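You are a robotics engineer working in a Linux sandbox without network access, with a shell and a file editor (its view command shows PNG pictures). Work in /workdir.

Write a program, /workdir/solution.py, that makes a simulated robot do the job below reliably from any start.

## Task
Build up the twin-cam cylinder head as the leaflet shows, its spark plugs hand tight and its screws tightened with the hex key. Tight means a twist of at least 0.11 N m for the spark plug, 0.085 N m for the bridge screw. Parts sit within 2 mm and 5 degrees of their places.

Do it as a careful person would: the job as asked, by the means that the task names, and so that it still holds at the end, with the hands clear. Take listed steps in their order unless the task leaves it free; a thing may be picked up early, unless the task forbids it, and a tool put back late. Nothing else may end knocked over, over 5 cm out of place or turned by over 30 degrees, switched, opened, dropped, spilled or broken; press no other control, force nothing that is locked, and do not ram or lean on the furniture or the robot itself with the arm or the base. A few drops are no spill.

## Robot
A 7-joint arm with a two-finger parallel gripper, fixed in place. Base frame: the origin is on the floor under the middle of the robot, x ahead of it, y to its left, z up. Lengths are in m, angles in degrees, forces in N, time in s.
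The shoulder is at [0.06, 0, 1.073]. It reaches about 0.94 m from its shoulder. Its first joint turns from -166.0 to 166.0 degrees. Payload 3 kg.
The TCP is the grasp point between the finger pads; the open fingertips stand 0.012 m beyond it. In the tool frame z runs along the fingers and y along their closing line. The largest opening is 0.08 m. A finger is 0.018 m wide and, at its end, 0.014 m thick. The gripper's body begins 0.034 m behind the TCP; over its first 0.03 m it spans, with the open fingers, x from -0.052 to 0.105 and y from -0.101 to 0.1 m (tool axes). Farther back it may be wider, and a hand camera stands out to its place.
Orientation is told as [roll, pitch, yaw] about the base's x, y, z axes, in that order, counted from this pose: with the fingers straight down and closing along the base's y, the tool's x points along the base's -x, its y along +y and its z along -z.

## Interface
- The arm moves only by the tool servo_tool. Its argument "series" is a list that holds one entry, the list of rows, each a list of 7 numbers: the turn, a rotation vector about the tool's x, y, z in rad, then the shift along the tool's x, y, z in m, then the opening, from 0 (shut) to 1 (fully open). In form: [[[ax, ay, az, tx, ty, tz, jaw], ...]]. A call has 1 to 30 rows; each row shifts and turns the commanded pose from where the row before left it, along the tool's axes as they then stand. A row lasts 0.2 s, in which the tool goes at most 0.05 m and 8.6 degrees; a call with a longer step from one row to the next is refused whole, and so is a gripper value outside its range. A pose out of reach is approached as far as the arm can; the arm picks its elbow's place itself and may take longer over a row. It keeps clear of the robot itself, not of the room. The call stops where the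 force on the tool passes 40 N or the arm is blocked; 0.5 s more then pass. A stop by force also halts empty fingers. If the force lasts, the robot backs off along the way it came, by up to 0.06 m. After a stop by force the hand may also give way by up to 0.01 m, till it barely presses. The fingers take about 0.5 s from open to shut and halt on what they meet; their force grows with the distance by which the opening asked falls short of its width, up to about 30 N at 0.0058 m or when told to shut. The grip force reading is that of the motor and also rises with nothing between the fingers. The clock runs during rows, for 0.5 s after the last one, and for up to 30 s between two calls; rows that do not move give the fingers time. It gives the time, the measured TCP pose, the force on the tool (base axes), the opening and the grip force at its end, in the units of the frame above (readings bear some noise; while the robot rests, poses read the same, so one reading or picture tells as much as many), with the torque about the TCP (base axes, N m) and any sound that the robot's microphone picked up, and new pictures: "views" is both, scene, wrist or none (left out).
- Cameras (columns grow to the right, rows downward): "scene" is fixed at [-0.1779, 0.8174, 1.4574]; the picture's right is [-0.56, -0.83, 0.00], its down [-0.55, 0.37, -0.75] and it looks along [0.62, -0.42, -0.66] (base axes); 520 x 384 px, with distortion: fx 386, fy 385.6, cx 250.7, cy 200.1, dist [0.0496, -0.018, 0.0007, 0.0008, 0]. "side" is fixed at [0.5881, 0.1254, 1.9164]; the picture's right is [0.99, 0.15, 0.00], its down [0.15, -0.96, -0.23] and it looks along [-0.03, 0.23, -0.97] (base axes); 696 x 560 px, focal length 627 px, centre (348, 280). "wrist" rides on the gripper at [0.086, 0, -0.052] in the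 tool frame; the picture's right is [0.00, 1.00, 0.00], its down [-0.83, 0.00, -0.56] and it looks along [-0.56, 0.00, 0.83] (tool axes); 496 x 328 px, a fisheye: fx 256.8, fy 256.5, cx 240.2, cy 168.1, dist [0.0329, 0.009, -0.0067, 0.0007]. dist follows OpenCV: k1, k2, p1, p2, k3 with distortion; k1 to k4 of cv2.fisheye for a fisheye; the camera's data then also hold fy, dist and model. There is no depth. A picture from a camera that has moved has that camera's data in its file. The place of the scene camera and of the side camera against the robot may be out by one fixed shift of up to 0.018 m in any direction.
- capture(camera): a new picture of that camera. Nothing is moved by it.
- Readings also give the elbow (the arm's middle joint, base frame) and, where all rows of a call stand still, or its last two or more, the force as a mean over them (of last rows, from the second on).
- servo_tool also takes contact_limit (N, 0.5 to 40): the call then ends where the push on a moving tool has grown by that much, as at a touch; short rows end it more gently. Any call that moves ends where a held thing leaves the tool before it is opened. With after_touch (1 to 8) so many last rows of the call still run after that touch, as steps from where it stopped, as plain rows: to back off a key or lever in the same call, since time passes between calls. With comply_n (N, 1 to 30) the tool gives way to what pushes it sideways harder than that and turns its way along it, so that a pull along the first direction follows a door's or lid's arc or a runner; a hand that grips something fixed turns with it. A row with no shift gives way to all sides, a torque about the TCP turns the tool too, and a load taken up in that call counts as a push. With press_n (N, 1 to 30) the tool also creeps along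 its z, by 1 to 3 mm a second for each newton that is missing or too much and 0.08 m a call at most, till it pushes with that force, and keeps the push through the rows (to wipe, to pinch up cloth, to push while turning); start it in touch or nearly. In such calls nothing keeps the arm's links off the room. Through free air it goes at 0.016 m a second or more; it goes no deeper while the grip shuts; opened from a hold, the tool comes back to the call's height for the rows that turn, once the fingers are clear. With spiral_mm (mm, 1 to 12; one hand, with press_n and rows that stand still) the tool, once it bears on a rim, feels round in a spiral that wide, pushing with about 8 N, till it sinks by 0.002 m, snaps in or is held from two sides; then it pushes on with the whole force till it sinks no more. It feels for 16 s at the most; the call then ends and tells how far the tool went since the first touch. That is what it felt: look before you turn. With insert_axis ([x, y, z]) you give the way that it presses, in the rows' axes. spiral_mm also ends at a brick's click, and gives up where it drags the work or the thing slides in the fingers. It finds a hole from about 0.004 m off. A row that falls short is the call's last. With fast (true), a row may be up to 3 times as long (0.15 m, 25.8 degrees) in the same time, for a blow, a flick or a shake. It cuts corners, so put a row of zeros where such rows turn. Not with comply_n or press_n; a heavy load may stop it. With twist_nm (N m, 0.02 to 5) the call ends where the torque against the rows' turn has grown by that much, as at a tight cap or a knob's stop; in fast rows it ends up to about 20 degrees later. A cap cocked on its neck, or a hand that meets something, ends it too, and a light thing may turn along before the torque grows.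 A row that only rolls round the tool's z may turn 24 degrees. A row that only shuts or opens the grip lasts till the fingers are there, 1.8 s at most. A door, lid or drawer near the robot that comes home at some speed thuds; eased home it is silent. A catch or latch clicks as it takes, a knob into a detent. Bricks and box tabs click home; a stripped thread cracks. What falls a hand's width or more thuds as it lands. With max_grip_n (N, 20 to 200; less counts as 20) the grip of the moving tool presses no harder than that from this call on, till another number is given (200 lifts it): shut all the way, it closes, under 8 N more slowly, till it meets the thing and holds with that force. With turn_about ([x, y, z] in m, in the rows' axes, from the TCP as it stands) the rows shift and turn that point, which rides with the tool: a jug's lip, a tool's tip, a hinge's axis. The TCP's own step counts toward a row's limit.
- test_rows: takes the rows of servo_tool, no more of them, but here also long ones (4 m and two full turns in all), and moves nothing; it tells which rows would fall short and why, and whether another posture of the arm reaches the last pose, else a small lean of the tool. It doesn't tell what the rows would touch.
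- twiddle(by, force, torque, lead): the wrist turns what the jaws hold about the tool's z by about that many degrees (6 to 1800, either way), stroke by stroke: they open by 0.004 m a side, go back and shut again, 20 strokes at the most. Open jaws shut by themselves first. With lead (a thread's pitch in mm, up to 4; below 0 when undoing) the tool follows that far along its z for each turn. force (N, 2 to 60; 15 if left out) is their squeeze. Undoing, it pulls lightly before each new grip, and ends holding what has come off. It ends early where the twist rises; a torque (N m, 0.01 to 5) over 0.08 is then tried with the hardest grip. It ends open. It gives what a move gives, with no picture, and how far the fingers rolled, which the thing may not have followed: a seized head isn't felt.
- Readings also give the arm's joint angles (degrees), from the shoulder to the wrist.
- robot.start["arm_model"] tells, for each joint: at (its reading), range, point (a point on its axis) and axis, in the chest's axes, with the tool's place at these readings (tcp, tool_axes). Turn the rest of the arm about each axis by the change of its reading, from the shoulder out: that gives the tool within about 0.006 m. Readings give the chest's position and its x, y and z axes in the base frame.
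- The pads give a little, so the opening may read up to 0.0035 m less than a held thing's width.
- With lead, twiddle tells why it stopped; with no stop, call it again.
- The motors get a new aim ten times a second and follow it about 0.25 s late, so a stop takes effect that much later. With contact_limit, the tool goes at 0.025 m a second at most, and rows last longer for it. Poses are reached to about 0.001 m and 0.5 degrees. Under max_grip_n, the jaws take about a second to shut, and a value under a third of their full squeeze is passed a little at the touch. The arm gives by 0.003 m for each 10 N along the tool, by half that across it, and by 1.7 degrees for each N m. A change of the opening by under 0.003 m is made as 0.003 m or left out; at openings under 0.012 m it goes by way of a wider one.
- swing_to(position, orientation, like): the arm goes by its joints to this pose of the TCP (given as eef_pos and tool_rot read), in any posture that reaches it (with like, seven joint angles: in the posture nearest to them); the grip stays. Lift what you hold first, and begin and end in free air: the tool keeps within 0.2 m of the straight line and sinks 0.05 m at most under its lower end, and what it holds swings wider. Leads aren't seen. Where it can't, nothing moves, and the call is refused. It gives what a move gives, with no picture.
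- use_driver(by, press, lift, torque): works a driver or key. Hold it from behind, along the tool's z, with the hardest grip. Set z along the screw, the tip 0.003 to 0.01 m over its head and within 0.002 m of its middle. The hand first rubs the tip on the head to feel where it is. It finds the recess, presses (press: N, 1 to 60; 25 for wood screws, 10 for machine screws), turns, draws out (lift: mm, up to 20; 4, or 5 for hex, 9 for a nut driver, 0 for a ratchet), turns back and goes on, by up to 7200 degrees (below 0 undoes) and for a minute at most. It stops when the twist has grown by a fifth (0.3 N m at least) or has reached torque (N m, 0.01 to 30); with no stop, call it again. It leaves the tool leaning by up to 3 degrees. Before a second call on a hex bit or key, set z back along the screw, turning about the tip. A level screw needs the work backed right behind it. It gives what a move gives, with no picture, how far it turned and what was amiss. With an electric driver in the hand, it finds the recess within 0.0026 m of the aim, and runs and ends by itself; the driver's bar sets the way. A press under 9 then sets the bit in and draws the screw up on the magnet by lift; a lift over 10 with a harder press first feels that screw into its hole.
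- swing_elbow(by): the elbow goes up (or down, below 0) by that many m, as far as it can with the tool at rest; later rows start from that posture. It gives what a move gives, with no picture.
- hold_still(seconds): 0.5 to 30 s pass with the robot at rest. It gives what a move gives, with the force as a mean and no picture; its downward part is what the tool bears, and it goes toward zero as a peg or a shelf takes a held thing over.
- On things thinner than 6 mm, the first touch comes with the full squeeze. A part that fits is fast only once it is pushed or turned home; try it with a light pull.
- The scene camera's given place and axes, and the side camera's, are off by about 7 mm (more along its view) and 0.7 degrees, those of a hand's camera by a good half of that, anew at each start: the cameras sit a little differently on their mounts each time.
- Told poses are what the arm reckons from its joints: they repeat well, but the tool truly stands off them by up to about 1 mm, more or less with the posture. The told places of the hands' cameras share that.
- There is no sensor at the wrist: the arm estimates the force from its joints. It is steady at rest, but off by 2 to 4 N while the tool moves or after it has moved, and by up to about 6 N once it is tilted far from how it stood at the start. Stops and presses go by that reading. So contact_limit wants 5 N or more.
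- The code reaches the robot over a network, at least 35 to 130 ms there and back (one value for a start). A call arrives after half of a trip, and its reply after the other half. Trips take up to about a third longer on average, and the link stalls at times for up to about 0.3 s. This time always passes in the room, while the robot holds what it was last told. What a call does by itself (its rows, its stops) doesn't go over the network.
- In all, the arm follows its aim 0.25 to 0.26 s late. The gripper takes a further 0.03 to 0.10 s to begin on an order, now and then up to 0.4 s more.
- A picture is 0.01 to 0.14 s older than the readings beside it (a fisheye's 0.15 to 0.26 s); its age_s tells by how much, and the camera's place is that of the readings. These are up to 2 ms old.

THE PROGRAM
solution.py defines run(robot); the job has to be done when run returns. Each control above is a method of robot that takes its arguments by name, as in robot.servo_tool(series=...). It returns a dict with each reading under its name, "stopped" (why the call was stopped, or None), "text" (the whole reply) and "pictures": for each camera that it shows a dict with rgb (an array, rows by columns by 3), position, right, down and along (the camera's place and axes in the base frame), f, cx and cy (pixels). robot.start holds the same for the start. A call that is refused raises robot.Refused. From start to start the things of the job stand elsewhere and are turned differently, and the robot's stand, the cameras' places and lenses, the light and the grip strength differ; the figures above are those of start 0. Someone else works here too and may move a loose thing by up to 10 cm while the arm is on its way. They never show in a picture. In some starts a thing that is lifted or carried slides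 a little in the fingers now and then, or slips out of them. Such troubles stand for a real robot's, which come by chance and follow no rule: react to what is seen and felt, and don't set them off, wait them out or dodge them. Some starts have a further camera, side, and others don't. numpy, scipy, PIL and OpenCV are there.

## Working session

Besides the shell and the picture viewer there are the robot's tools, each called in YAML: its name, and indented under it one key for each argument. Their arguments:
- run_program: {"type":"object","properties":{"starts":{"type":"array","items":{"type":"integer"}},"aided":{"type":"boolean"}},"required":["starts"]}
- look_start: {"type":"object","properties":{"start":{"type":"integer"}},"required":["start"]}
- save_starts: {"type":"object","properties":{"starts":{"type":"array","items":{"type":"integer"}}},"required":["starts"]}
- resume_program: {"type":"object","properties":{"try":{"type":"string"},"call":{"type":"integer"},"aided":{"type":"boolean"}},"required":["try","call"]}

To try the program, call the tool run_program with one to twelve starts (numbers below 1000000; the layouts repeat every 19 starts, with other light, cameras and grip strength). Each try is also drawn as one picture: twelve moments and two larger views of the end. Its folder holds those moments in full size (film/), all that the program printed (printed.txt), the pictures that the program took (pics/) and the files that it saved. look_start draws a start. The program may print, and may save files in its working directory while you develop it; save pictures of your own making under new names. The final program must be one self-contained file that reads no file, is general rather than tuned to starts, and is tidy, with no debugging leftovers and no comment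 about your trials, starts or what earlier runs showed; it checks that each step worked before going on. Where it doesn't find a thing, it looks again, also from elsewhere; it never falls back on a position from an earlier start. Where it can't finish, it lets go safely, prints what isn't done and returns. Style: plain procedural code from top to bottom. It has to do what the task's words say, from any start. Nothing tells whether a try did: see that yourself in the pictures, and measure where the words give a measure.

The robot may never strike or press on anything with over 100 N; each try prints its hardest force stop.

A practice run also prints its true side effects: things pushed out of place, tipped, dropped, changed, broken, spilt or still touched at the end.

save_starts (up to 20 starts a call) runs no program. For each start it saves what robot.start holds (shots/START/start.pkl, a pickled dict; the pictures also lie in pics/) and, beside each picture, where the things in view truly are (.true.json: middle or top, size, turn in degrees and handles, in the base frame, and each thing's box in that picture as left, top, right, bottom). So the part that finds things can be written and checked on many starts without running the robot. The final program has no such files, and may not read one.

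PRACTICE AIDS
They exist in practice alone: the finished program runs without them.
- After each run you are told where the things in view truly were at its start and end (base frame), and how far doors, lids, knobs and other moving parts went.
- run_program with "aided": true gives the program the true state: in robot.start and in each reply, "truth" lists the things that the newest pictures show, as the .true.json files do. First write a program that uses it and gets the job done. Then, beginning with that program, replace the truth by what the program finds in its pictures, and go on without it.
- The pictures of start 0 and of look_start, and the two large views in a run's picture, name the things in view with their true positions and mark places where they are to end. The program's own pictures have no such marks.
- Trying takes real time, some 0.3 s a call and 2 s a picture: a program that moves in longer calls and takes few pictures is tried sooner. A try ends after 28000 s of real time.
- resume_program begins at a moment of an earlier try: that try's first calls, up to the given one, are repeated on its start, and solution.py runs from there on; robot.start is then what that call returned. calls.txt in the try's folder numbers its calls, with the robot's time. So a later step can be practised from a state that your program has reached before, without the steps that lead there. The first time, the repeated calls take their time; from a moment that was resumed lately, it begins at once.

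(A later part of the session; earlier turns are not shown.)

```bash
cd /workdir; cat src/30_edges* src/35_shapes* src/45_find_head*
```

```text
# ---------------------------------------------------------------- fitting outlines to pictures
# A mark is a row of nine numbers: a point of an outline, the outline's direction there, and the
# change of colour that is to be expected from its left side to its right side.

LIGHTER = np.full(3, 3 ** -0.5)
WARMER = unit([1, 0.2, -1.2])


def line_marks(a, b, change, n):
    a, b = np.array(a, float), np.array(b, float)
    points = a + ((np.arange(n) + 0.5) / n)[:, None] * (b - a)
    return np.hstack([points, np.tile(unit(b - a), (n, 1)), np.tile(change, (n, 1))])


def ring_marks(centre, r, change, n):
    """Marks round a level circle; the change is from inside to outside."""
    a = np.linspace(0, 2 * np.pi, n, endpoint=False)
    out = np.stack([np.cos(a), np.sin(a), 0 * a], 1)
    return np.hstack([centre + r * out, np.cross(Z, out), np.tile(change, (n, 1))])


def rectangle_marks(centre, half_x, half_y, change, step):
    """Marks round a level rectangle; the change is from inside to outside."""
    corners = centre + np.array([[-1, -1, 0], [1, -1, 0], [1, 1, 0], [-1, 1, 0]]) * [half_x, half_y, 0]
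    return np.vstack([line_marks(a, b, change, max(3, int(np.linalg.norm(b - a) / step)))
                      for a, b in zip(corners, np.roll(corners, -1, 0))])


def find_edges(cam, marks, pose, reach):
    """Look across each mark for its edge. Gives the pixels found, their normals, which marks show, and which were found."""
    at = project(cam, apply(pose, marks[:, :3]))
    along = unit(project(cam, apply(pose, marks[:, :3] + 1e-4 * marks[:, 3:6])) - at)
    across = np.stack([-along[:, 1], along[:, 0]], 1)
    steps = np.arange(-reach - 2, reach + 2.01, 0.25)
    profile = sample(cam['rgb'], at[:, None] + steps[None, :, None] * across[:, None])
    slope = 4 * gaussian_filter1d((profile * marks[:, None, 6:]).sum(2), 2.5, axis=1, order=1)[:, 7:-7]
    steps, every = steps[7:-7], np.arange(len(at))
    peaks = (slope[:, 1:-1] >= slope[:, :-2]) & (slope[:, 1:-1] >= slope[:, 2:])
    best = (slope[:, 1:-1] * peaks * np.exp(-0.5 * (steps[1:-1] / reach) ** 2)).argmax(1) + 1
    before, top, after = slope[every, best - 1], slope[every, best], slope[every, best + 1]
    offset = steps[best] + 0.125 * np.clip((before - after) / np.minimum(before - 2 * top + after, -1e-6), -2, 2)
    shows = sample(cam['clear'], at[None])[0] > 0.99
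    return at + offset[:, None] * across, across, shows, shows & peaks[every, best - 1] & (top > 4)


def fit_pose(cams, outline, pose, slack, reaches=(6, 4, 2.5, 2), axes=None):
    """Move a pose so that the outline lies on edges in the pictures.

    outline(eye) gives the marks as seen from a point in the thing's own frame. slack tells how far the
    pose may be out: three shifts (m) and three turns (degrees) along the axes, about their origin.
    Gives the pose, and the share of the marks in view that lie on an edge.
    """
    axes = shift(pose[:3, 3]) if axes is None else axes
    scale = np.concatenate([slack[:3], np.radians(slack[3:])])
    local, x, share = inverse(axes) @ pose, np.zeros(6), 0.0
    for reach in reaches:
        seen, shown = [], 0
        for cam in cams:
            marks = outline(apply(inverse(pose), cam['pose'][:3, 3]))
            pixels, across, shows, found = find_edges(cam, marks, pose, reach)
            seen.append((cam, marks[found, :3], pixels[found], across[found]))
            shown += shows.sum()

        def misses(x):
            moved = axes @ nudge(x * scale) @ local
            return np.concatenate([((project(c, apply(moved, p)) - q) * n).sum(1) for c, p, q, n in seen])

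        if len(misses(x)) < 8:
            return pose, 0.0
        for _ in range(5):
            miss = misses(x)
            slope = np.stack([(misses(x + 1e-3 * e) - miss) / 1e-3 for e in np.eye(6)], 1)
            weighted = slope.T / (1 + (miss / (0.25 * reach)) ** 2)
            x = x - np.linalg.solve(weighted @ slope + np.eye(6), weighted @ miss + x)
        pose = axes @ nudge(x * scale) @ local
        share = (np.abs(misses(x)) < 0.9).sum() / max(shown, 1)
    return pose, share


def edge_strength(cam, marks, poses):
    """For each pose and mark, how plainly the picture shows that edge there, from 0 to 1."""
    at, ahead = (project(cam, points @ poses[:, :3, :3].transpose(0, 2, 1) + poses[:, None, :3, 3])
                 for points in (marks[:, :3], marks[:, :3] + 1e-4 * marks[:, 3:6]))
    across = 1.5 * unit(ahead - at)[..., ::-1] * [-1, 1]
    soft = cv2.GaussianBlur(cam['rgb'], (0, 0), 1)
    change = ((sample(soft, at + across) - sample(soft, at - across)) * marks[:, 6:]).sum(2)
    return np.clip(change / 35, 0, 1) * sample(cam['clear'], at)


def best_shift(cam, marks, pose, reach):
    """The shift in pixels that brings the marks onto the strongest edges."""
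    at = project(cam, apply(pose, marks[:, :3]))
    along = unit(project(cam, apply(pose, marks[:, :3] + 1e-4 * marks[:, 3:6])) - at)
    across = 2 * np.stack([-along[:, 1], along[:, 0]], 1)
    soft = cv2.GaussianBlur(cam['rgb'], (0, 0), 1.2)
    shifts = grid(reach, reach, 1)[..., :2].reshape(-1, 1, 2)
    change = ((sample(soft, at + across + shifts) - sample(soft, at - across + shifts)) * marks[:, 6:]).sum(2)
    return shifts[(np.clip(change, -50, 50) * sample(cam['clear'], at + shifts)).sum(1).argmax(), 0]


# ---------------------------------------------------------------- the shapes of things
# A shape is a list of convex solids, given in mm in the thing's own frame.

WOOD, BLACK, STEEL, WHITE, BLUE, RED, BROWN, GREEN, FLOOR, MIRROR, SHADE = range(11)
COLOURS = np.array([[62, 46, 25], [8, 8, 8], [45, 45, 45], [90, 88, 82], [12, 28, 62], [62, 12, 12],
                    [42, 26, 15], [12, 32, 16], [35, 25, 22], [30, 24, 15], [12, 8, 5]])


def solid(corners, colour):
    """A convex solid: its corners, its planes, and points along its edges with the two normals that meet there."""
    corners = np.array(corners, float) / 1000
    hull = ConvexHull(corners)
    edges = []
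    for face, neighbours in enumerate(hull.neighbors):
        for k, other in enumerate(neighbours):
            first, second = hull.equations[[face, other], :3]
            if other > face and first @ second < 0.9999:
                a, b = corners[np.delete(hull.simplices[face], k)]
                n = int(np.clip(np.linalg.norm(b - a) / 0.002, 1, 30))
                edges += [[*(a + (i + 0.5) / n * (b - a)), *unit(b - a), *first, *second] for i in range(n)]
    return dict(corners=corners, planes=np.unique(hull.equations.round(6), axis=0), edges=np.array(edges), colour=colour)


def box(low, high, colour):
    return solid([(x, y, z) for x in (low[0], high[0]) for y in (low[1], high[1]) for z in (low[2], high[2])], colour)


def circle(r, sides=20):
    a = np.linspace(0, 2 * np.pi, sides, endpoint=False)
    return r * np.stack([np.cos(a), np.sin(a)], 1)


def post(low, high, r, colour, at=(0, 0), top_r=None):
    """A cylinder or cone along z."""
    return solid([(*(p + at), z) for z, size in ((low, r), (high, top_r or r)) for p in circle(size)], colour)


def bar(low, high, section, colour):
    """A prism along x."""
    return solid([(x, *p) for x in (low, high) for p in section], colour)


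def lobe(middle, toward):
    nose = 15 * np.array([np.sin(np.radians(toward)), np.cos(np.radians(toward))])
    return bar(middle - 6.2, middle + 6.2, [*circle(12), *(circle(5, 12) + nose)], STEEL)


def camshaft(colour, hub, hub_r, timing):
    return ([bar(-78, -8.3, circle(8.8), BLACK), bar(-8.3, 8.3, circle(9), colour), bar(8.3, 78, circle(8.8), BLACK),
             bar(78, 99.3, circle(11), STEEL), bar(-101, -78, circle(11), STEEL), bar(-106.5, -100, circle(14), STEEL),
             bar(-112, -106.5, circle(25.5), BLACK), bar(-112 - hub, -112, circle(hub_r), colour)]
            + [lobe(x, timing * np.sign(x)) for x in (-59.5, -24.5, 24.5, 59.5)])


def tappet(r):
    return [post(0, 24, r, MIRROR), post(11, 13.3, r + 0.03, BLACK)]


def bridge():
    """A bar on three feet, with the half-round bearings between them."""
    feet = [[(-72, 0), (-54.3, 0), (-52, 7), (-72, 7)], [(-72, 7), (-52, 7), (-47, 11), (-72, 11)],
            [(-31.7, 0), (0, 0), (0, 7), (-34, 7)], [(-34, 7), (0, 7), (0, 11), (-39, 11)]]
    return ([box((-9, -72, 11), (9, 72, 18), MIRROR)]
            + [bar(-9, 9, np.array(foot) * [side, 1], MIRROR) for foot in feet for side in (-1, 1)]
            + [post(-0.1, 18.1, r, BLACK, (0, y)) for y, r in ((-64, 2.9), (-19, 3.5), (19, 3.5), (64, 2.9))])


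OCTAGON = np.array([(y * a, z * b) for y, z in ((8.2, 6), (4.6, 9.7)) for a in (-1, 1) for b in (-1, 1)])
SHAPES = {
    'plug': [post(0, 12.8, 6.6, BLACK), post(12.8, 21.7, 8.9, STEEL), post(21.7, 32.6, 10.3, STEEL),
             post(32.6, 67.7, 6, WHITE), post(67.7, 75.8, 2.5, STEEL)],
    'large tappet': tappet(15),
    'small tappet': tappet(13) + [post(23, 24.1, 9.75, BLACK)],
    'inlet cam': camshaft(BLUE, 14, 20, -44),
    'exhaust cam': camshaft(RED, 1.5, 15, 44),
    'bridge': bridge(),
    'screw': [post(0, 24.8, 2.75, BLACK), post(24.8, 30.6, 4.8, BLACK)],
    'key': [solid([(x * a, *(p * size)) for x, size in ((33.2, 1), (36.7, 0.6)) for a in (-1, 1) for p in OCTAGON], RED),
            post(-24.5, -9, 4.5, RED, top_r=8), post(-102, -24.5, 2.6, BLACK), box((-5, -4, 9), (5, 4, 9.8), BLACK)],
    'stand': [box((-35, -35, 0), (35, 35, 40), BROWN)],
    'block': [box((-115, -30, 0), (115, 30, 20), BROWN)]
             + [post(19, 20.1, r, BLACK, (x, 0)) for x, r in ((-95, 3.2), (-65, 3.2), (-35, 3.2), (-5, 3.2), (40, 7), (90, 7))],
    'rack': [box((-100, -70, 0), (100, 70, 8), BROWN)]
            + [bar(x - 6.5, x + 6.5, [(y, 0), (y, 20.5), (y + 15 * a, 35.5), (y + 18 * a, 34), (y + 18 * a, 0)], BROWN)
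               for x in (-88, 88) for y in (-40, 40) for a in (-1, 1)],
    'leaflet': [bar(-210, 210, [(2, 0), (0, 3), (166, 249), (168, 246)], WHITE)],
    'head': [box((-121, -96, -82), (121, 96, -73), GREEN), box((-94, -67, -73), (94, 67, -16), STEEL), box((-97.5, -72, -16), (97.5, 72, 0), STEEL)]
            + [part for a in (-1, 1) for b in (-1, 1) for part in (
                post(-73, -66, 6.5, STEEL, (109 * a, 84 * b)), post(22, 31, 3.5, STEEL, (88 * a, 19 * b)),
                box((79 * a, 0, 0), (97.5 * a, 72 * b, 22.5), STEEL), box((8 * a, 66 * b, -59), (76 * a, 77 * b, -21), STEEL),
                box((11 * a, 77 * b, -43), (17 * a, 88 * b, -37), STEEL), box((67 * a, 77 * b, -43), (73 * a, 88 * b, -37), STEEL))],
}
TIP = -0.102 * Z        # the key's tip, in its own frame


def corners_of(kind):
    return np.vstack([part['corners'] for part in SHAPES[kind]])


def size_of(kind):
    return np.ptp(corners_of(kind), axis=0).max()


def middle_of(kind, pose):
    return apply(pose, (corners_of(kind).min(0) + corners_of(kind).max(0)) / 2)


def cast(shape, origins, ways, up=None):
    """For each ray, how far it goes till it meets the shape (infinity if it does not), and the colour there.

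    Polished steel mirrors the bench, but not on faces that are turned up.
    """
    far = np.full(np.broadcast(origins, ways).shape[:-1], np.inf)
    colour = np.full(far.shape, WOOD)
    for part in shape:
        normals, offsets = part['planes'][:, :3], part['planes'][:, 3]
        facing = ways @ normals.T + 1e-12
        meets = -(origins @ normals.T + offsets) / facing
        entries = np.where(facing < 0, meets, -np.inf)
        entry = entries.max(-1)
        nearer = (entry < np.where(facing > 0, meets, np.inf).min(-1)) & (entry < far) & (entry > 0)
        far[nearer], colour[nearer] = entry[nearer], part['colour']
        if part['colour'] == MIRROR and up is not None:
            colour[nearer & ((normals @ up)[entries.argmax(-1)] > 0.13)] = STEEL
    return far, colour


def outline_of(shape, eye, up=Z, others=()):
    """Marks along the edges at which the colour changes, as seen from a point in the shape's frame.

    Others are further shapes, with their poses in that frame, which may hide it or stand behind it.
    """
    edges = np.vstack([part['edges'] for part in shape])
    sight = edges[:, :3] - eye
    first, second = (edges[:, 6:9] * sight).sum(1), (edges[:, 9:] * sight).sum(1)
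    sharp = (edges[:, 6:9] * edges[:, 9:]).sum(1) < 0.8
    keep = (first * second < 0) | (sharp & (first < 0))
    edges, sight = edges[keep], sight[keep]
    side = 0.0004 * unit(np.cross(sight, edges[:, 3:6]))
    ways = unit(np.stack([sight, sight - side, sight + side]))
    far, colour = cast(shape, eye, ways, up)
    own = np.isfinite(far[1:]).any(0)
    for other, pose in others:
        depth, tint = cast(other, apply(inverse(pose), eye), ways @ pose[:3, :3], up @ pose[:3, :3])
        far, colour = np.minimum(far, depth), np.where(depth < far, tint, colour)
    faint = (colour[1] == colour[2]) | np.isin(colour[1:], (WOOD, MIRROR)).all(0)
    keep = (far[0] > np.linalg.norm(sight, axis=1) - 0.0005) & own & ~faint
    return np.hstack([edges[:, :6], unit(COLOURS[colour[2]] - COLOURS[colour[1]])])[keep]


def surface_of(kind):
    return np.vstack([part['edges'][::2, :3] for part in SHAPES[kind]] + [corners_of(kind)])


def covered(cam, kind, pose, margin, colours=()):
    """Where a picture shows a thing, with a margin in pixels. Its parts in these colours are left out."""
    cover = np.zeros(cam['rgb'].shape[:2], np.uint8)
    for part in SHAPES[kind]:
        points = apply(pose, np.vstack([part['corners'], part['edges'][:, :3]]))
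        points = points[angle(points - cam['pose'][:3, 3], cam['pose'][:3, 2]) < 80]
        if len(points) and part['colour'] not in colours:
            cv2.fillConvexPoly(cover, cv2.convexHull(project(cam, points).round().astype(np.int32)), 1)
    return cv2.dilate(cover, np.ones((2 * margin + 1,) * 2, np.uint8)) > 0


def outline_among(thing, pose):
    """The outline of a thing in a pose, among the things near it, as a function of the eye's place."""
    others = [(SHAPES[other['kind']], inverse(pose) @ other['pose']) for other in things
              if other is not thing and other is not arm['load'] and np.linalg.norm(other['pose'][:3, 3] - pose[:3, 3])
              < 0.08 + (size_of(other['kind']) + size_of(thing['kind'])) / 2]
    return lambda eye: outline_of(SHAPES[thing['kind']], eye, pose[2, :3], others)

def viewpoint(target, distance, spin=0.0, lean=0.0):
    """The tool pose at which the hand's camera looks at a point from this distance."""
    pose = posture(target, spin, lean)
    return shift(-pose[:3, :3] @ apply(room['mount'], distance * Z)) @ pose


def start_up(robot):
    start = robot.start
    arm.update(robot=robot, model=start['arm_model'], chest=np.array(start['chest position']),
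               jaw=1.0, load=None, failed=[], blocked=[], aim=np.eye(4))
    take_readings(start)
    room.clear()
    things.clear()
    room['bench'] = 0.74
    room['told mount'] = room['mount'] = inverse(arm['pose']) @ camera(start['pictures']['wrist'])['pose']


def glances():
    """Pictures that may show the head: first those of the fixed cameras, then the hand's from all round the robot."""
    for name in ('scene', 'side'):
        if name in arm['robot'].start['pictures']:
            yield camera(arm['robot'].start['pictures'][name])
    for yaw in (0, 45, 90, 135, -45, -90, -135):
        travel(viewpoint(apply(turn(Z, yaw), (0.65, 0, room['bench'])), 0.45, 0, -10), 0.3)
        yield look()


def measure_head(cam):
    """Take pictures from all round the head, and fix its pose and the camera's mount by them."""
    cams, middle = [cam], room['head'][:3, 3]
    for spin in (-100, -30, 45, 120, 195):
        travel(posture(middle + 0.1 * Z, spin), DECK + 0.1)
        cams.append(look())
    for leans in ((25, 15), (-25, -15, -5)):
        views = [viewpoint(middle, 0.2, 0, lean) for lean in leans]
        travel(views[solve_joints(views)[1].argmax()], DECK + 0.1)
        cams.append(look())
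    learn_wood(cams)
    return calibrate(cams)


def find_head():
    bench, mount = room['bench'], room['mount']
    for guess in map(spot_green_plate, glances()):
        if guess is not None:
            travel(viewpoint(guess, 0.32, 0, -10), 0.21)
            cam = look()
            score, room['head'] = match_deck(cam, guess)
            if score > 0.4 and measure_head(cam):
                things.append(dict(kind='head', pose=room['head'], fitted=True))
                return
            room.update(bench=bench, mount=mount)
            del room['head']
    raise Lost('the cylinder head is not to be found')
```

```bash
cd /workdir; cat dev/debug.py; cat dev/lib.py; cat dev/t78.py; cat dev/lg
```

```text
# ---- dev only
import pickle, base64, zlib, time, traceback
np.set_printoptions(suppress=True, linewidth=200)
_S = dict(calls=0, t=0, depth=0, truth=[], cp=0)
_log = open('log.txt', 'a')
_all = open('all.txt', 'a')
_print = print
def log(*a):
    _print('%4d %5.0f' % (_S['calls'], _S['t']), '  ' * _S['depth'], *a, file=_log, flush=True)
def print(*a):
    _print(_S['calls'], *a); log('PRINT', *a)
def save(name, obj):
    pickle.dump(obj, open(name + '.pkl', 'wb'))
def mm(v):
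    return np.round(np.array(v) * 1000, 1)
def unpack(s):
    return pickle.loads(zlib.decompress(base64.b64decode(s)))
def bare():
    memo = {id(t): {k: v for k, v in t.items() if k != 'mapped'} for t in things}
    a = {k: v for k, v in arm.items() if k != 'robot'}
    if a.get('load'): a['load'] = memo.get(id(a['load']))
    return a, dict(room), list(memo.values())
def checkpoint():
    save('cp_%d' % _S['calls'], bare() + (_S['calls'],)); log('CHECKPOINT')
def restore(robot, cp):
    arm.update(cp[0], robot=robot); room.update(cp[1]); things[:] = cp[2]; _S['calls'] = cp[3]
    take_readings(robot.start); arm.setdefault('blocked', [])
def tail(r):
    return ' | '.join(l for l in r['text'].split('\n') if not l.startswith(('chest', 'elbow', 'joint angles', 'tool_rot', 'eef', 'wrist_f', 't:', 'truth', 'torque', 'mean force', 'gripper', 'joints allow', 'opening', 'hardest press', 'stops so far'))).replace('the force on the tool', 'force')[:200]
_call = call
def call(name, **k):
    _S['calls'] += 1
    try: r = _call(name, **k)
    except Trouble as e:
        log('REFUSED', name, e); raise
    _S['t'] = r.get('t', _S['t'])
    if 'truth' in r and r.get('pictures'): _S['truth'] = r['truth']
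    _print(_S['calls'], name, '%.1f' % _S['t'], show(arm['pose']), 'rot', np.round(r.get('tool_rot', 0), 1), 'F', arm['force'], 'T', r.get('torque'), 'open %.1f' % (arm['opening'] * 1000), 'g', r.get('gripper_force'), 'J', arm['joints'].round().astype(int), {a: b for a, b in k.items() if a != 'series'}, len(k['series'][0]) if 'series' in k else '', tail(r), file=_all, flush=True)
    if r.get('stopped') or name != 'servo_tool' or 'press_n' in k: log('*', name, show(arm['pose']), 'F', arm['force'], tail(r))
    return r
def show(v):
    if isinstance(v, np.ndarray) and v.shape == (4, 4) and 'head' in room:
        h = inverse(room['head']) @ v
        return '<%.1f %.1f %.1f|%.2f %.2f %.2f>' % (*(h[:3, 3] * 1000), *h[:3, 2])
    if isinstance(v, dict) and 'kind' in v: return v['kind'] + show(v['pose'])
    if isinstance(v, dict) and 'use' in v: return 'grip(use %d w %.0f)' % (v['use'], v['width'] * 1000)
    if isinstance(v, dict) and 'rgb' in v: return 'cam%s' % v.get('n')
    if isinstance(v, dict): return '{' + ' '.join('%s=%s' % (k, show(x)) for k, x in v.items()) + '}'
    if isinstance(v, (list, tuple)): return '[' + ' '.join(show(x) for x in v[:4]) + ']'
    if isinstance(v, (float, np.floating)): return '%.4g' % v
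    if isinstance(v, np.ndarray): return str(v.round(3)) if v.size < 4 else '..'
    return str(v)
_look = look
def look(*a):
    cam = _look(*a); cam['n'] = _S['calls']
    save('c%04d' % _S['calls'], (dict(cam, rgb=None, clear=None), bare(), _S['truth']))
    return cam
_NAME = {'plug': 'spark plug', 'inlet cam': 'inlet camshaft', 'exhaust cam': 'exhaust camshaft', 'bridge': 'bearing bridge', 'screw': 'bridge screw'}
def versus(kind, pose):
    c = [t for t in _S['truth'] if t['name'] == _NAME.get(kind, kind) or kind == 'key' == t['name'][-3:]]
    if not c: return ''
    m = middle_of(kind, pose); t = min(c, key=lambda t: np.linalg.norm(m - t['centre']))
    return 'TRUE-me %s tilt %s me %.1f' % (mm(room['head'][:3, :3].T @ (t['centre'] - m)), t.get('tilt'), angle(pose[:3, 2], Z))
def traced(name, after=None):
    f = globals()[name]
    def g(*a, **k):
        if not after: log(name, *map(show, a))
        _S['depth'] += 1
        try: r = f(*a, **k)
        finally: _S['depth'] -= 1
        if after or r is not None: log(name, '->', show(r), after(*a) if after else '')
        return r
    globals()[name] = g
for _n in ('install fetch approach insert set_down stow put_aside find_again look_round take_stock drag rake press_home tighten_plug tighten_screw hold_key return_key recover wind_up').split():
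    traced(_n)
traced('refit', lambda v, t, *a: show(t) + ' ' + show(v) + ' ' + versus(t['kind'], t['pose']))
traced('gauge', lambda c: show(c) + ' ' + versus(arm['load']['kind'], arm['pose'] @ arm['held']) + ' held-nominal ' + str(mm((arm['held'] - inverse(arm['grip']['pose']))[:3, 3])))
traced('lower', lambda g, *a: show(arm['pose']) + ' off ' + str(mm((arm['pose'] - g)[:3, 3])) + ' F ' + str(arm['force']))
traced('grasp', lambda t, n: show(arm['grip']) + ' n%d open %.1f' % (n, arm['opening'] * 1000))
for _n in ('best_pick', 'plan_drag', 'plan_stroke', 'sits', 'second_look', 'find_head', 'measure_head', 'match_deck'): traced(_n, lambda *a: '')
traced('search', lambda *a: 'missing ' + str(missing()))
_forget = forget
def forget(t):
    log('forget', show(t)); _forget(t)
_add_thing = add_thing
def add_thing(cams, t):
    log('FOUND', show(t), versus(t['kind'], t['pose'])); _add_thing(cams, t)
_persist = persist
def persist(*a):
    if not arm['load'] or a[0].__name__ == 'g': checkpoint()
    return _persist(*a)
_run = run
CP = None
def run(robot):
    global start_up, prepare
    try:
        if CP:
            start_up = lambda robot: restore(robot, CP)
            if 'spread' in CP[1]: prepare = lambda: None
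        _run(robot)
    except Exception:
        log(traceback.format_exc()); print(traceback.format_exc()[-400:])
    print('end t=%.0f cpu=%.0f' % (_S['t'], time.process_time()))
import glob, pickle, sys
import numpy as np
np.set_printoptions(suppress=True, linewidth=170)
for _f in sorted(glob.glob('/workdir/src/[0-9]*.py')):
    exec(compile(open(_f).read(), _f, 'exec'))

def load_old(f):
    c = pickle.load(open(f, 'rb')); cam = camera(c)
    cam.update(told=cam['pose'], opening=0.08, reading=frame(c['R'], c['tcp']))
    return cam

def draw(cam, items, scale=3, crop=None):
    im = cv2.resize(np.clip(cam['rgb'], 0, 255).astype(np.uint8)[:, :, ::-1], None, fx=scale, fy=scale, interpolation=cv2.INTER_CUBIC)
    allp = []
    for pts, col in items:
        px = project(cam, pts); allp.append(px)
        for p in px:
            cv2.circle(im, tuple(np.round((p + 0.5) * scale - 0.5).astype(int)), 0 if scale < 3 else 1, col, -1)
    if crop:
        m = np.vstack(allp); c = ((m.min(0) + m.max(0)) / 2 * scale).astype(int)
        im = np.pad(im, ((crop[1], crop[1]), (crop[0], crop[0]), (0, 0)))
        c = np.clip(c, 0, [496 * scale, 328 * scale]).astype(int)
        im = im[c[1] + crop[1] // 2:c[1] + crop[1] // 2 + crop[1], c[0] + crop[0] // 2:c[0] + crop[0] // 2 + crop[0]]
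    return np.ascontiguousarray(im[::-1, ::-1])

def sheet(ims, cols, out='/tmp/a.png'):
    H = max(i.shape[0] for i in ims); W = max(i.shape[1] for i in ims)
    o = np.zeros((H * ((len(ims) + cols - 1) // cols), W * cols, 3), np.uint8)
    for k, i in enumerate(ims):
        o[(k // cols) * H:(k // cols) * H + i.shape[0], (k % cols) * W:(k % cols) * W + i.shape[1]] = i
    cv2.imwrite(out, o)

def label(im, s):
    cv2.putText(im, s, (3, 13), cv2.FONT_HERSHEY_SIMPLEX, 0.45, (0, 255, 255), 1); return im

def load(f):
    c = pickle.load(open(f, 'rb')); c['rgb'] = c['rgb'].astype(np.float32)
    return mount_camera(c)

def overlay(cam, shape, pose, scale=3, crop=None, col=(0, 255, 0)):
    m = outline_of(shape, apply(inverse(pose), cam['pose'][:3, 3]))
    return draw(cam, [(apply(pose, m[:, :3]), col)], scale, crop)

def fit_dims(cams, build, dims, pose, axes_free=(1,1,1,1,1,1), n=4, reach=(4,3,2,2)):
    """optimise pose + dims; build(dims)->shape"""
    dims = np.array(dims, float)
    for rc in reach:
        shape = build(dims); seen = []
        for cam in cams:
            eye = apply(inverse(pose), cam['pose'][:3, 3])
            m = outline_of(shape, eye)
            px, ac, _, f = find_edges(cam, m, pose, rc)
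            E = np.vstack([p['edges'] for p in shape])
            # derivative of mark position wrt dims through nearest point on the perturbed outline
            D = []
            for k in range(len(dims)):
                d2 = dims.copy(); d2[k] += 0.3
                m2 = outline_of(build(d2), eye)
                dist = np.linalg.norm(m[:, None, :3] - m2[None, :, :3], axis=2) + 0.01 * (1 - np.abs(m[:, 3:6] @ m2[:, 3:6].T))
                j = dist.argmin(1); v = m2[j, :3] - m[:, :3]; v -= m[:, 3:6] * (v * m[:, 3:6]).sum(1, keepdims=True)
                v[np.linalg.norm(v, axis=1) > 0.0007] = 0
                D.append(v / 0.3)
            seen.append((cam, m[f, :3], px[f], ac[f], np.array(D)[:, f] if len(dims) else np.zeros((0, f.sum(), 3))))
        fr = np.array(axes_free, float)
        def res(x):
            P = pose @ nudge(x[:6] * fr)
            return np.concatenate([((project(c, apply(P, p + np.einsum('k,kni->ni', x[6:] * 1000, D))) - q) * a).sum(1) for c, p, q, a, D in seen] + [x * 30])
        r = least_squares(res, np.zeros(6 + len(dims)), loss='soft_l1', f_scale=0.5, x_scale=0.001)
        pose = pose @ nudge(r.x[:6] * fr); dims += r.x[6:] * 1000
    return pose, dims, np.median(np.abs(r.fun))

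def state(run, n):
    """the picture of call n of a run, with the program's state then"""
    d = glob.glob('/workdir/runs/%s*' % run)[0] if run[-1] != '/' else '/workdir/runs/' + run[:-1]
    cam, (a, r, t), truth = pickle.load(open(d + '/c%04d.pkl' % n, 'rb'))
    arm.update(a); arm.setdefault('blocked',[]); room.clear(); room.update(r); things[:] = t
    f = sorted(glob.glob(d + '/pics/*_wrist.png'), key=lambda s: int(s.split('/')[-1].split('_')[0]))
    cs = sorted(glob.glob(d + '/c[0-9]*.pkl')); f = [f[cs.index(d + '/c%04d.pkl' % n) - len(cs)]]
    cam['rgb'] = cv2.imread(f[0])[:, :, ::-1].astype(np.float32); cam['truth'] = truth
    return mount_camera(cam)
from lib import *
ims=[]
for run,ns in (('026_start14/',(300,302,304)),('027_start31/',(374,376,379)),('030_start49/',(4,6,12))):
    for n in ns:
        cam=state(run,n); ims.append(label(draw(cam,[],1.1),run+str(n)))
sheet(ims,3)
#!/bin/bash
# lg run from to [grep -v pattern]
awk -v a=$2 -v b=$3 '$1>=a && $1<=b' /workdir/runs/$1*/log.txt | grep -v "CHECKP\|fetch\|approach -> True\|search -> None missing \[\]\|set_down\|\* servo_tool.*stopped in row [0-9]*: \(the \)\?force${4:+\\|$4}" | sed 's/joints allow[^|]*| //; s/  */ /g; s/-\?0\.00\([ >]\)/0\1/g; s/1\.00\([ >]\)/1\1/g; s/\[0\. 0\. 1\.\]//; s/ F \[[^]]*\]//' | cut -c1-${W:-170}
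```

```bash
cd /workdir; cat src/60_plan*; cat dev/fake.py
```

```text
# ---------------------------------------------------------------- room for the hand

MAP = np.array([0.8, 0.5])      # half the size of the height map, in the head's frame; a cell is 1 mm wide
PLAY = 0.0035                   # how far an open finger stands off the thing that it takes or leaves


def map_frame(slope):
    """Base frame to map. With a slope, the map is sheared: it shows the room for a hand that comes in aslant."""
    shear = np.eye(4)
    shear[:2, 2] = np.negative(slope)
    return shear @ shift(*MAP, DECK) @ inverse(room['head'])


def heights(thing, slope):
    """The cells of the height map that a thing covers, and its heights there over the bench."""
    key = thing['pose'].tobytes(), slope
    if key not in thing.setdefault('mapped', {}):
        pose = map_frame(slope) @ thing['pose']
        corners = apply(pose, corners_of(thing['kind']))[:, :2]
        low, high = (np.clip(ends * 1000, 0, 2000 * MAP).astype(int) for ends in (corners.min(0), corners.max(0) + 0.002))
        cells = np.mgrid[low[0]:high[0], low[1]:high[1], 1000:1001].transpose(1, 2, 3, 0)[:, :, 0] / 1000
        top = 1 - cast(SHAPES[thing['kind']], apply(inverse(pose), cells), -inverse(pose)[:3, 2])[0]
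        thing['mapped'][key] = np.s_[low[0]:high[0], low[1]:high[1]], top
    return thing['mapped'][key]


def relief(margin, without=None, slope=(0, 0), kinds=tuple(SHAPES)):
    """The height map of all things of these kinds but one, each grown sideways by a margin."""
    level = np.zeros((2000 * MAP).astype(int), np.float32)
    for thing in things:
        if thing is not without and thing is not arm['load'] and thing['kind'] in kinds:
            cells, top = heights(thing, slope)
            level[cells] = np.maximum(level[cells], top)
    return cv2.dilate(level, cv2.getStructuringElement(cv2.MORPH_ELLIPSE, (int(2000 * margin) + 1,) * 2)), map_frame(slope)


def headroom(terrain, poses, points):
    """For each pose, the least height of its points over a height map."""
    level, poses = terrain[0], np.float32(terrain[1] @ poses)
    at = poses[:, :3, :3] @ np.float32(points).swapaxes(-1, -2) + poses[:, :3, 3:]
    rows, columns = (np.clip(at[:, i] * 1000 + 0.5, 0, level.shape[i] - 1).astype(np.int32) for i in (0, 1))
    return (at[:, 2] - level[rows, columns]).min(1)


def skin(low, high, step):
    """Points on the faces of a box that is given in mm."""
    axes = [np.linspace(a, b, int(np.ceil((b - a) / step)) + 1) for a, b in zip(low, high)]
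    points = np.stack(np.meshgrid(*axes), -1).reshape(-1, 3)
    return points[((points == low) | (points == high)).any(1)] / 1000


FINGER = np.vstack([skin((-9, 0, -6), (9, 14.5, 12), 3.7), skin((-9, 6, -15), (9, 21, -9), 6), skin((-9, 4, -34), (9, 26, -20), 7)])
BODY = np.array([((-20, -101, -68), (20, 101, -34)), ((-35, -101, -100), (35, 101, -75)), ((-52, -22, -82), (-25, 22, -45)),
                 ((30, -19, -100), (108, 19, -66)), ((56, -19, -60), (103, 19, -58)), ((74, -19, -52), (96, 19, -49)),
                 ((-42, -101, -165), (42, 45, -103)), ((-20, 45, -130), (20, 101, -103)), ((-45, -45, -260), (45, 45, -170))])
PALM = np.vstack([skin(*ends, step) for ends, step in zip(BODY, (10, 14, 10, 13, 10, 10, 19, 19, 23))])
BALL = np.array([(x, y, -np.sqrt(0.058 ** 2 - x * x - y * y)) for x, y, _ in grid(0.056, 0.056, 0.016).reshape(-1, 3) if np.hypot(x, y) < 0.058])


def fingers(opening):
    return np.vstack([(FINGER + opening / 2 * Y) * [1, side, 1] for side in (-1, 1)])


def arm_headroom(terrain, joints):
    """The same for the arm's wrist and forearm, whose shell bulges to one side."""
    _, axes, points = chain(joints)
    balls = [points[:, 5] + back * (points[:, 3] - points[:, 5]) + aside * axes[:, 5] for back, aside in
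             ((0, -0.005), (0, 0.04), (0, 0.075), (0.15, 0.07), (0.3, 0.07), (0.2, 0), (0.4, 0), (0.7, 0), (1, 0))]
    return headroom(terrain, np.tile(np.eye(4), (len(joints), 1, 1)), np.concatenate([b[:, None] + BALL for b in balls], 1))


def strain(joints):
    """Grows from zero as a posture comes near the ends of the joints' ranges."""
    low, high = np.array(arm['model']['range']).T
    low[3] = 18
    return (np.clip(1 - np.minimum(joints - low, high - joints) / 25, 0, 1) ** 2).sum(1)


def surroundings(thing, slope=(0, 0)):
    """Height maps without a thing, grown by several margins in mm."""
    return {margin: relief(margin / 1000, thing, slope) for margin in (1, 4, 8, 13)}


def times_among(tools, tried):
    """For each of these tool poses, how many of the tried ones are much the same."""
    return sum((np.linalg.norm(tools[:, :3, 3] - tool[:3, 3], axis=1) < 0.02) & (np.abs(tools - tool).max((1, 2)) < 0.3) for tool in tried)


def tool_costs(tools, openings, maps):
    """How awkward each of these tool poses is; infinity where the hand has no room or the arm does not reach."""
    cost = (angle(tools[:, :3, 2], -Z) / 35) ** 2 + 4 * np.abs(tools[:, 2, 1])
    good = (tools[:, 2, 2] < -0.45) & (np.abs(tools[:, 2, 1]) < 0.72)
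    for opening in np.unique(openings[good]):
        some = np.flatnonzero(good & (openings == opening))
        good[some] = headroom(maps[1], tools[some], fingers(opening)) > 0.0004
        some = some[good[some]]
        cost[some] += sum(weight * (headroom(maps[margin], tools[some], fingers(opening)) < 0) for margin, weight in ((4, 1.5), (8, 0.5)))
    good[good] = headroom(maps[4], tools[good], PALM) > 0.002
    if good.any():
        joints, reached = solve_joints(tools[good])
        spare = arm_headroom(maps[8], joints)
        cost[good] += (4 * strain(joints) + np.clip(2 - headroom(maps[13], tools[good], PALM) / 0.004, 0, 2)
                       + np.clip(2 - spare / 0.025, 0, 2))
        good[good] = reached & (spare > 0.01)
    return np.where(good & (times_among(tools, arm['blocked']) < 2), cost + 6 * times_among(tools, arm['failed']), np.inf)


# ---------------------------------------------------------------- ways to hold things
# A grip is the tool's pose in the thing's frame, the thing's width there, a cost, and what it is good for:
# to fit the thing into its place, to carry it, to drag it between the fingers, or to press on it with shut fingers.

FIT, CARRY, DRAG, PRESS = range(4)


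def grip(middle, closing, pointing, width, cost, use, within=np.eye(4)):
    """The pads' middle lies at a point given in mm. The hand may take it either way round."""
    pose = frame(np.array([np.cross(closing, pointing), closing, pointing]).T, np.array(middle) / 1000) @ shift(0, 0, -0.003)
    return [dict(pose=within @ pose @ turn(Z, half), width=width / 1000, cost=cost, use=use,
                 opening=0.0 if use == PRESS else min(width / 1000 + 2 * PLAY, 0.08)) for half in (0, 180)]


def slanted(degrees, toward=X):
    """Down the z axis, leaning toward another axis."""
    return np.sin(np.radians(degrees)) * toward - np.cos(np.radians(degrees)) * Z


def corner(degrees):
    """How far a pad reaches beyond its middle, in mm, when the hand leans by this much."""
    return 9 * (abs(np.sin(np.radians(degrees))) + abs(np.cos(np.radians(degrees))))


SLANTS = 0, -15, 15, -30, 30, -43, 43


def stem_grips(at, width, depths, fits):
    """Grips across a plug or a screw; the pads reach past its axis by one of the depths."""
    return [g for n, depth in enumerate(depths) for slant in (35, 45, 55, 70, 90, 110, 125, 135)
            for g in grip((depth - corner(slant), 0, at), Y, slanted(slant), width,
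                          1.5 * n + (abs(slant - 45) / 20 if fits and slant < 60 else 0), FIT if fits and slant < 60 and n < 2 else CARRY)]


def skew_grips(kind, at, length, width, skews, tips):
    """Grips at an angle to a lying plug or screw, which turns between the pads; the fingertips end at one of these heights."""
    grips = []
    for skew in skews:
        a = np.radians(abs(skew))
        span = min(length * np.sin(a) + width * np.cos(a), (24 * np.sin(a) + width) / np.cos(a))
        within = inverse(STOCK[kind][1][0]) @ shift(at / 1000, 0, 0) @ turn(Z, skew)
        grips += [g for n, tip in enumerate(tips) for slant in SLANTS
                  for g in grip((0, 0, tip + corner(slant)), Y, slanted(slant), round(span), 3 + n + np.sin(2 * a), CARRY, within)]
    return grips


def press_grips(points, within=np.eye(4)):
    """The shut fingertips on top of a thing, at one of these points in mm."""
    return [g for point in points for yaw in range(0, 180, 15) for slant in SLANTS
            for g in grip((0, 0, corner(slant)), Y, slanted(slant), 0, 3, PRESS,
                          within @ shift(np.array(point) / 1000) @ turn(Z, yaw) @ shift(offset(slant) / 1000, 0, 0))]


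def offset(slant):
    """Where the pads' middle lies, in mm, from the lowest edge of fingertips that lean by this much."""
    return 9 * np.sign(slant) * (np.cos(np.radians(slant)) - abs(np.sin(np.radians(slant))))


def tappet_grips(width):
    return ([g for slant in (0, 10, 20, 30, 40) for g in grip((0, 0, 11.7 + corner(slant)), Y, slanted(slant), width, 0, FIT)]
            + [g for x, z, slant in ((0, 14, 15), (0, 14, 30), (0, 14, 45), (-7, 18, 47), (0, 9, 155), (0, 9, 180))
               for g in grip((x, 0, z), Y, slanted(slant), width, 1 - x / 3, CARRY)]
            + [g for slant in range(45, 136, 15) for g in grip((-3, 0, 12 + (90 - slant) / 15), Y, slanted(slant), width, 2, CARRY)]
            + [g for slant in (0, 15) for roll in (-12, 12)
               for g in grip((0, 0, 0), Y, slanted(slant), width + 3, 3, CARRY, shift(0, 0, 0.02) @ turn(X, roll))]
            + [g for slant in (0, 15, 30, 45) for g in grip((offset(slant), 0, 24 + corner(slant)), Y, slanted(slant), 0, 3, PRESS)])


def cam_grips(balance):
    """Grips on a camshaft. The farther from its point of balance it is held, the sooner it tips in the fingers."""
    stations = [(-42, z, 0, 17.6, z / 2 + 1, FIT) for z in (-2, 0, 1.5)] + [(-6, -3.5, 0, 17.6, 0, FIT)]
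    stations += [(1 if slant > 20 else -4, 0, slant, 17.6, 1 + abs(slant) / 15, FIT) for slant in (0, -15, 15, -30, 30)]
    stations += [(42, 0, 0, 17.6, 5, DRAG), (-88, 0, 0, 22, 5, DRAG), (-86, 0, -20, 22, 5, DRAG)]
    stations += [(90, 0, slant, 22, 5, DRAG) for slant in (20, 0, -20, -40)]
    across = [g for x, z, slant, width, cost, use in stations for roll in (*range(0, 360, 6), -9, -15)
              for g in grip((x, 0, z), Y, slanted(slant), width, cost + 7 * (abs(x - balance) > 30 and use == FIT), use, turn(X, roll))]
    return across + [g for roll in range(-180, 180, 10)
                     for g in grip((0, 0, 18.3), X, -Z, 61.4, 4, CARRY if abs(roll) < 45 else DRAG, turn(X, roll))]


def bridge_grips(side, use):
    return ([g for at in (0, -14, 14, -26, 26, -45, 45, -62, 62) for slant in SLANTS
             for g in grip((0, at, 3.5 + corner(slant)), X, slanted(slant, Y), 18, abs(at) / 12 + abs(slant) / 30,
                           use if abs(at) < 30 else DRAG, side)]
            + press_grips([(0, at, 18) for at in (0, -45, 45)], side))


def key_grips():
    """Grips across the handle, on its ends, by which a key that has fallen is set upright, and for moving it as it lies."""
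    flat, steep = inverse(STOCK['key'][1][1]), SLANTS + (-53, 53)
    return ([g for slant in steep for g in grip((0, 0, -3 if slant else 0), Y, slanted(slant), 16.5, 0, CARRY if slant else FIT)]
            + [g for slant in steep for g in grip((0, 0, 0), X, slanted(slant, Y), 73.5, 1, CARRY)]
            + [g for slant in (-55, -45, 45, 55) for g in grip((0, -5.7 * np.sign(slant), 0), X, slanted(slant, Y), 73.5, 3, CARRY)]
            + [g for x in (-22, 22) for slant in SLANTS for g in grip((x, 0, 1.5 + corner(slant)), Y, slanted(slant), 19.4, 3, CARRY, flat)]
            + [g for slant in (0, -15, 15) for g in grip((0, 23, 1.5 + corner(slant)), X, slanted(slant, Y), 14, 3, CARRY, flat)]
            + [g for y in (45, 70, 90) for slant in SLANTS for g in grip((0, y, 1 + corner(slant)), X, slanted(slant, Y), 6, 4, DRAG, flat)]
            + press_grips([(x, 0, 16.4) for x in (0, -22, 22)], flat))


GRIPS = {
    'plug': stem_grips(50, 12, (8.5, 6, 4), True) + stem_grips(27, 21, (8,), False) + stem_grips(59, 12, (6,), False)
            + skew_grips('plug', 7, 76, 19, (-45, -30, -15, 15, 30, 45), (1.5, 6)) + skew_grips('plug', 0, 76, 3, (90,), (1.5, 6))
            + press_grips([(-11, 0, 20), (12, 0, 16), (25, 0, 16)], inverse(STOCK['plug'][1][0])),
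    'screw': stem_grips(27.7, 10, (3.9, 2.5), True) + stem_grips(12, 6, (2.7,), False)
             + skew_grips('screw', 0, 31, 10, (-75, -60, -45, -30, -15, 15, 30, 45, 60, 75, 90), (0.8, 2.5))
             + press_grips([(12, 0, 10)], inverse(STOCK['screw'][1][0])),
    'large tappet': tappet_grips(30),
    'small tappet': tappet_grips(26),
    'inlet cam': cam_grips(-44),
    'exhaust cam': cam_grips(-22),
    'bridge': [g for n, side in enumerate(SIDES) for g in bridge_grips(side, CARRY if n else FIT)],
    'key': key_grips(),
}


def sound_grips(kind, grips):
    """Those grips in which the thing keeps clear of the hand's body, and the camera sees the tip of an upright key."""
    points, sound = surface_of(kind), []
    for grip in grips:
        near = 1000 * apply(inverse(grip['pose']), points)
        near = near[near[:, 2] < -30, None]
        if not ((near > BODY[:, 0] - 2) & (near < BODY[:, 1] + 2)).all(2).any():
            eye = apply(grip['pose'], (0.086, 0, -0.052))
            if kind != 'key' or grip['pose'][2, 2] > -0.5 or np.isinf(cast(SHAPES[kind][:1], eye, unit([0.8 * TIP - eye]))[0]):
                sound.append(grip)
    return sound


GRIPS = {kind: sound_grips(kind, grips) for kind, grips in GRIPS.items()}


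def likenesses(kind, pose):
    """All poses in which a thing looks and fits just as in this one."""
    return np.array([pose @ turn(Z, a) for a in range(0, 360, 10 if kind in ROUND else 360 if kind in CAMS else 180)])


def grip_costs(kind, pose, uses, maps, wanted=True):
    """For each grip on a thing in this pose, its cost and the tool's pose. Only wanted grips with these uses count."""
    poses, openings, costs, use = (np.array([g[key] for g in GRIPS[kind]]) for key in ('pose', 'opening', 'cost', 'use'))
    tools = likenesses(kind, pose)[:, None] @ poses
    tried = np.zeros(tools.shape[:2], bool) | (np.isin(use, uses) & wanted)
    table = np.full(tried.shape, np.inf)
    table[tried] = tool_costs(tools[tried], np.broadcast_to(openings, tried.shape)[tried], maps)
    return table.min(0) + costs, tools[table.argmin(0), np.arange(len(costs))]
# offline dry run of the job's logic with perfect perception
from t50 import *
import t50, lib, os, traceback
G=lib.__dict__
def hs(p):
    h=inverse(room['head'])@p; return '(%d,%d,%d|%.1f %.1f %.1f)'%(*(h[:3,3]*1000),*h[:3,2])
OUT=[]
def say(*a): OUT.append(' '.join(map(str,a)))
def fsend(rows,**o):
    P=arm['pose']; tr=[]
    for r in rows:
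        P=P@frame(place=r[3:6])@nudge([0,0,0,*r[:3]]); tr.append(P)
    j,ok=solve_joints([P],[arm['joints']])
    if not ok[0]:
        j,ok=solve_joints([P])
        if not ok[0]:
            miss=np.linalg.norm(chain(j)[0][0,:3,3]-P[:3,3])
            if miss>0.006: say('UNREACH%.0f'%(miss*1000),hs(P),[f.name for f in traceback.extract_stack()[-5:-1]])
    arm.update(pose=P,joints=j[0],opening=max(arm['jaw']*0.08,arm['width'] if arm['load'] else 0))
    return dict(stopped=None)
def fcall(name,**k):
    if name in('twiddle','use_driver'):
        if name=='use_driver': arm['pose']=shift(0,0,-0.0117)@arm['pose']
        return dict(stopped='twist')
    if name=='swing_elbow': arm['joints']=solve_joints([arm['pose']])[0][0]
    say(name); return dict(stopped=None)
def fgrasp(thing,n):
    g=GRIPS[thing['kind']][n]; arm.update(load=thing,grip=g,number=n,held=inverse(g['pose']),width=g['width'],opening=g['width'],jaw=0)
    say(thing['kind'][:3]+('' if g['use']==FIT else '~'))
def flower(goal,limit=6):
    fsend(rows_along([goal])); return 0.003-0.003*(limit==6)+arm['pose'][2,3]-goal[2,3] if limit!=6 else 0.0
def ffind(thing):
    k=thing['kind']
    if k in TAPPETS+RODS:
        m=middle_of(k,thing['pose']); a=thing['pose'][:3,2]
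        if k in TAPPETS: thing['pose']=shift(*m[:2],room['bench'])@frame(room['head'][:3,:3])
        if k in RODS and m[2]<room['bench']+0.014 and lies_flat(thing): thing['pose']=shift(*m[:2],room['bench'])@turn(Z,heading(a))@STOCK[k][1][0]
def wrapf(name,f):
    o=G[name]
    def g(*a):
        f(*a); return o(*a)
    G[name]=g
G.update(send=fsend,call=fcall,look=lambda *a:None,refit=lambda *a,**k:1.0,gauge=lambda c:0.0,grasp=fgrasp,lower=flower,find_again=ffind,locate=lambda *a:1.0,
         sits=lambda t,s:True,fit_roll=lambda *a:0,is_seated=lambda *a:True,print=lambda *a:say('PRINT',*a))
wrapf('drag',lambda p:say('DRAG%d'%p['grip']['use'],p['thing']['kind'],hf(middle_of(p['thing']['kind'],p['thing']['pose']))[:2],(room['head'][:3,:3].T@p['step'][:3,3]*1000).round()[:2],round(p['cost'])))
wrapf('rake',lambda k,_:say('RAKE',k,[hf(middle_of(k,t['pose']))[:2] for t in loose(k)]))
wrapf('stow',lambda t:say('stow'))
wrapf('set_down',lambda t:say('down',hf(t[:3,3])[:2]))
wrapf('pick_up',lambda p:say('ASLANT') if abs(p['way'][:2]).max()>0.1 else 0)
_bs=G['best_stroke']
def bs(k,g,h):
    p=_bs(k,g,h)
    if arm['load'] and arm['load']['kind']=='key': say('s%.2f'%p['gain'])
    return p
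G['best_stroke']=bs
_pd=G['plan_drag']
def pd(*a):
    t0=time.time(); p=_pd(*a); say('(%.0fs)'%(time.time()-t0)); return p
G['plan_drag']=pd
SRC={0:'027_start0',1:'026_start20',2:'027_start2',3:'027_start22',4:'027_start23',5:'027_start24',6:'027_start25',7:'027_start26',8:'027_start27',9:'027_start28',10:'026_start29',11:'027_start30',12:'027_start31',14:'027_start14'}
def first_cp(run): return min(n for n in (int(x.split('_')[-1][:-4]) for x in glob.glob('/workdir/runs/'+run+'/cp_*.pkl')) if n>30)
for d in sorted(glob.glob('/workdir/runs/0[23]*')):
    if int(d.split('/')[-1][:3])>=28 and len(glob.glob(d+'/cp_*.pkl'))>5 and os.path.exists(d+'/cp_0.pkl'): SRC[int(d.split('start')[-1])%19]=d.split('/')[-1]
if __name__=='__main__':
  for l in sys.argv[1:]:
    run=l if '_' in l else SRC.get(int(l))
    if run: cp(run,first_cp(run))
    else:
        cp(SRC[0],first_cp(SRC[0])); m=room['mount']; r,t=pickle.load(open(f'/workdir/dev/det/{l}.pkl','rb')); room.update(r); things[:]=t
        for x in things: x.pop('mapped',None)
        if not of_kind('key'): print(l,'no key'); continue
        room['key yaw']=heading(of_kind('key')[0]['pose'][:3,0]); room['spread']=apply(inverse(room['head']),[middle_of(x['kind'],x['pose']) for x in things])[:,:2]
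        arm['pose']=posture(room['head'][:3,3]+0.2*Z,0)
    if run=='027_start25': t=near('screw',(72,-85)); t['pose']=shift(room['head'][:3,:3]@[0.001,-0.001,0.0038])@t['pose']
    t0=time.time(); OUT.clear(); arm['width']=0
    try: G['build'](); G['return_key'](); G['wind_up'](); G['report']()
    except (Lost,Trouble) as e: say('LOST',e)
    except Exception: say(traceback.format_exc())
    print(l,round(time.time()-t0),'s:',' '.join(OUT),flush=True)
```

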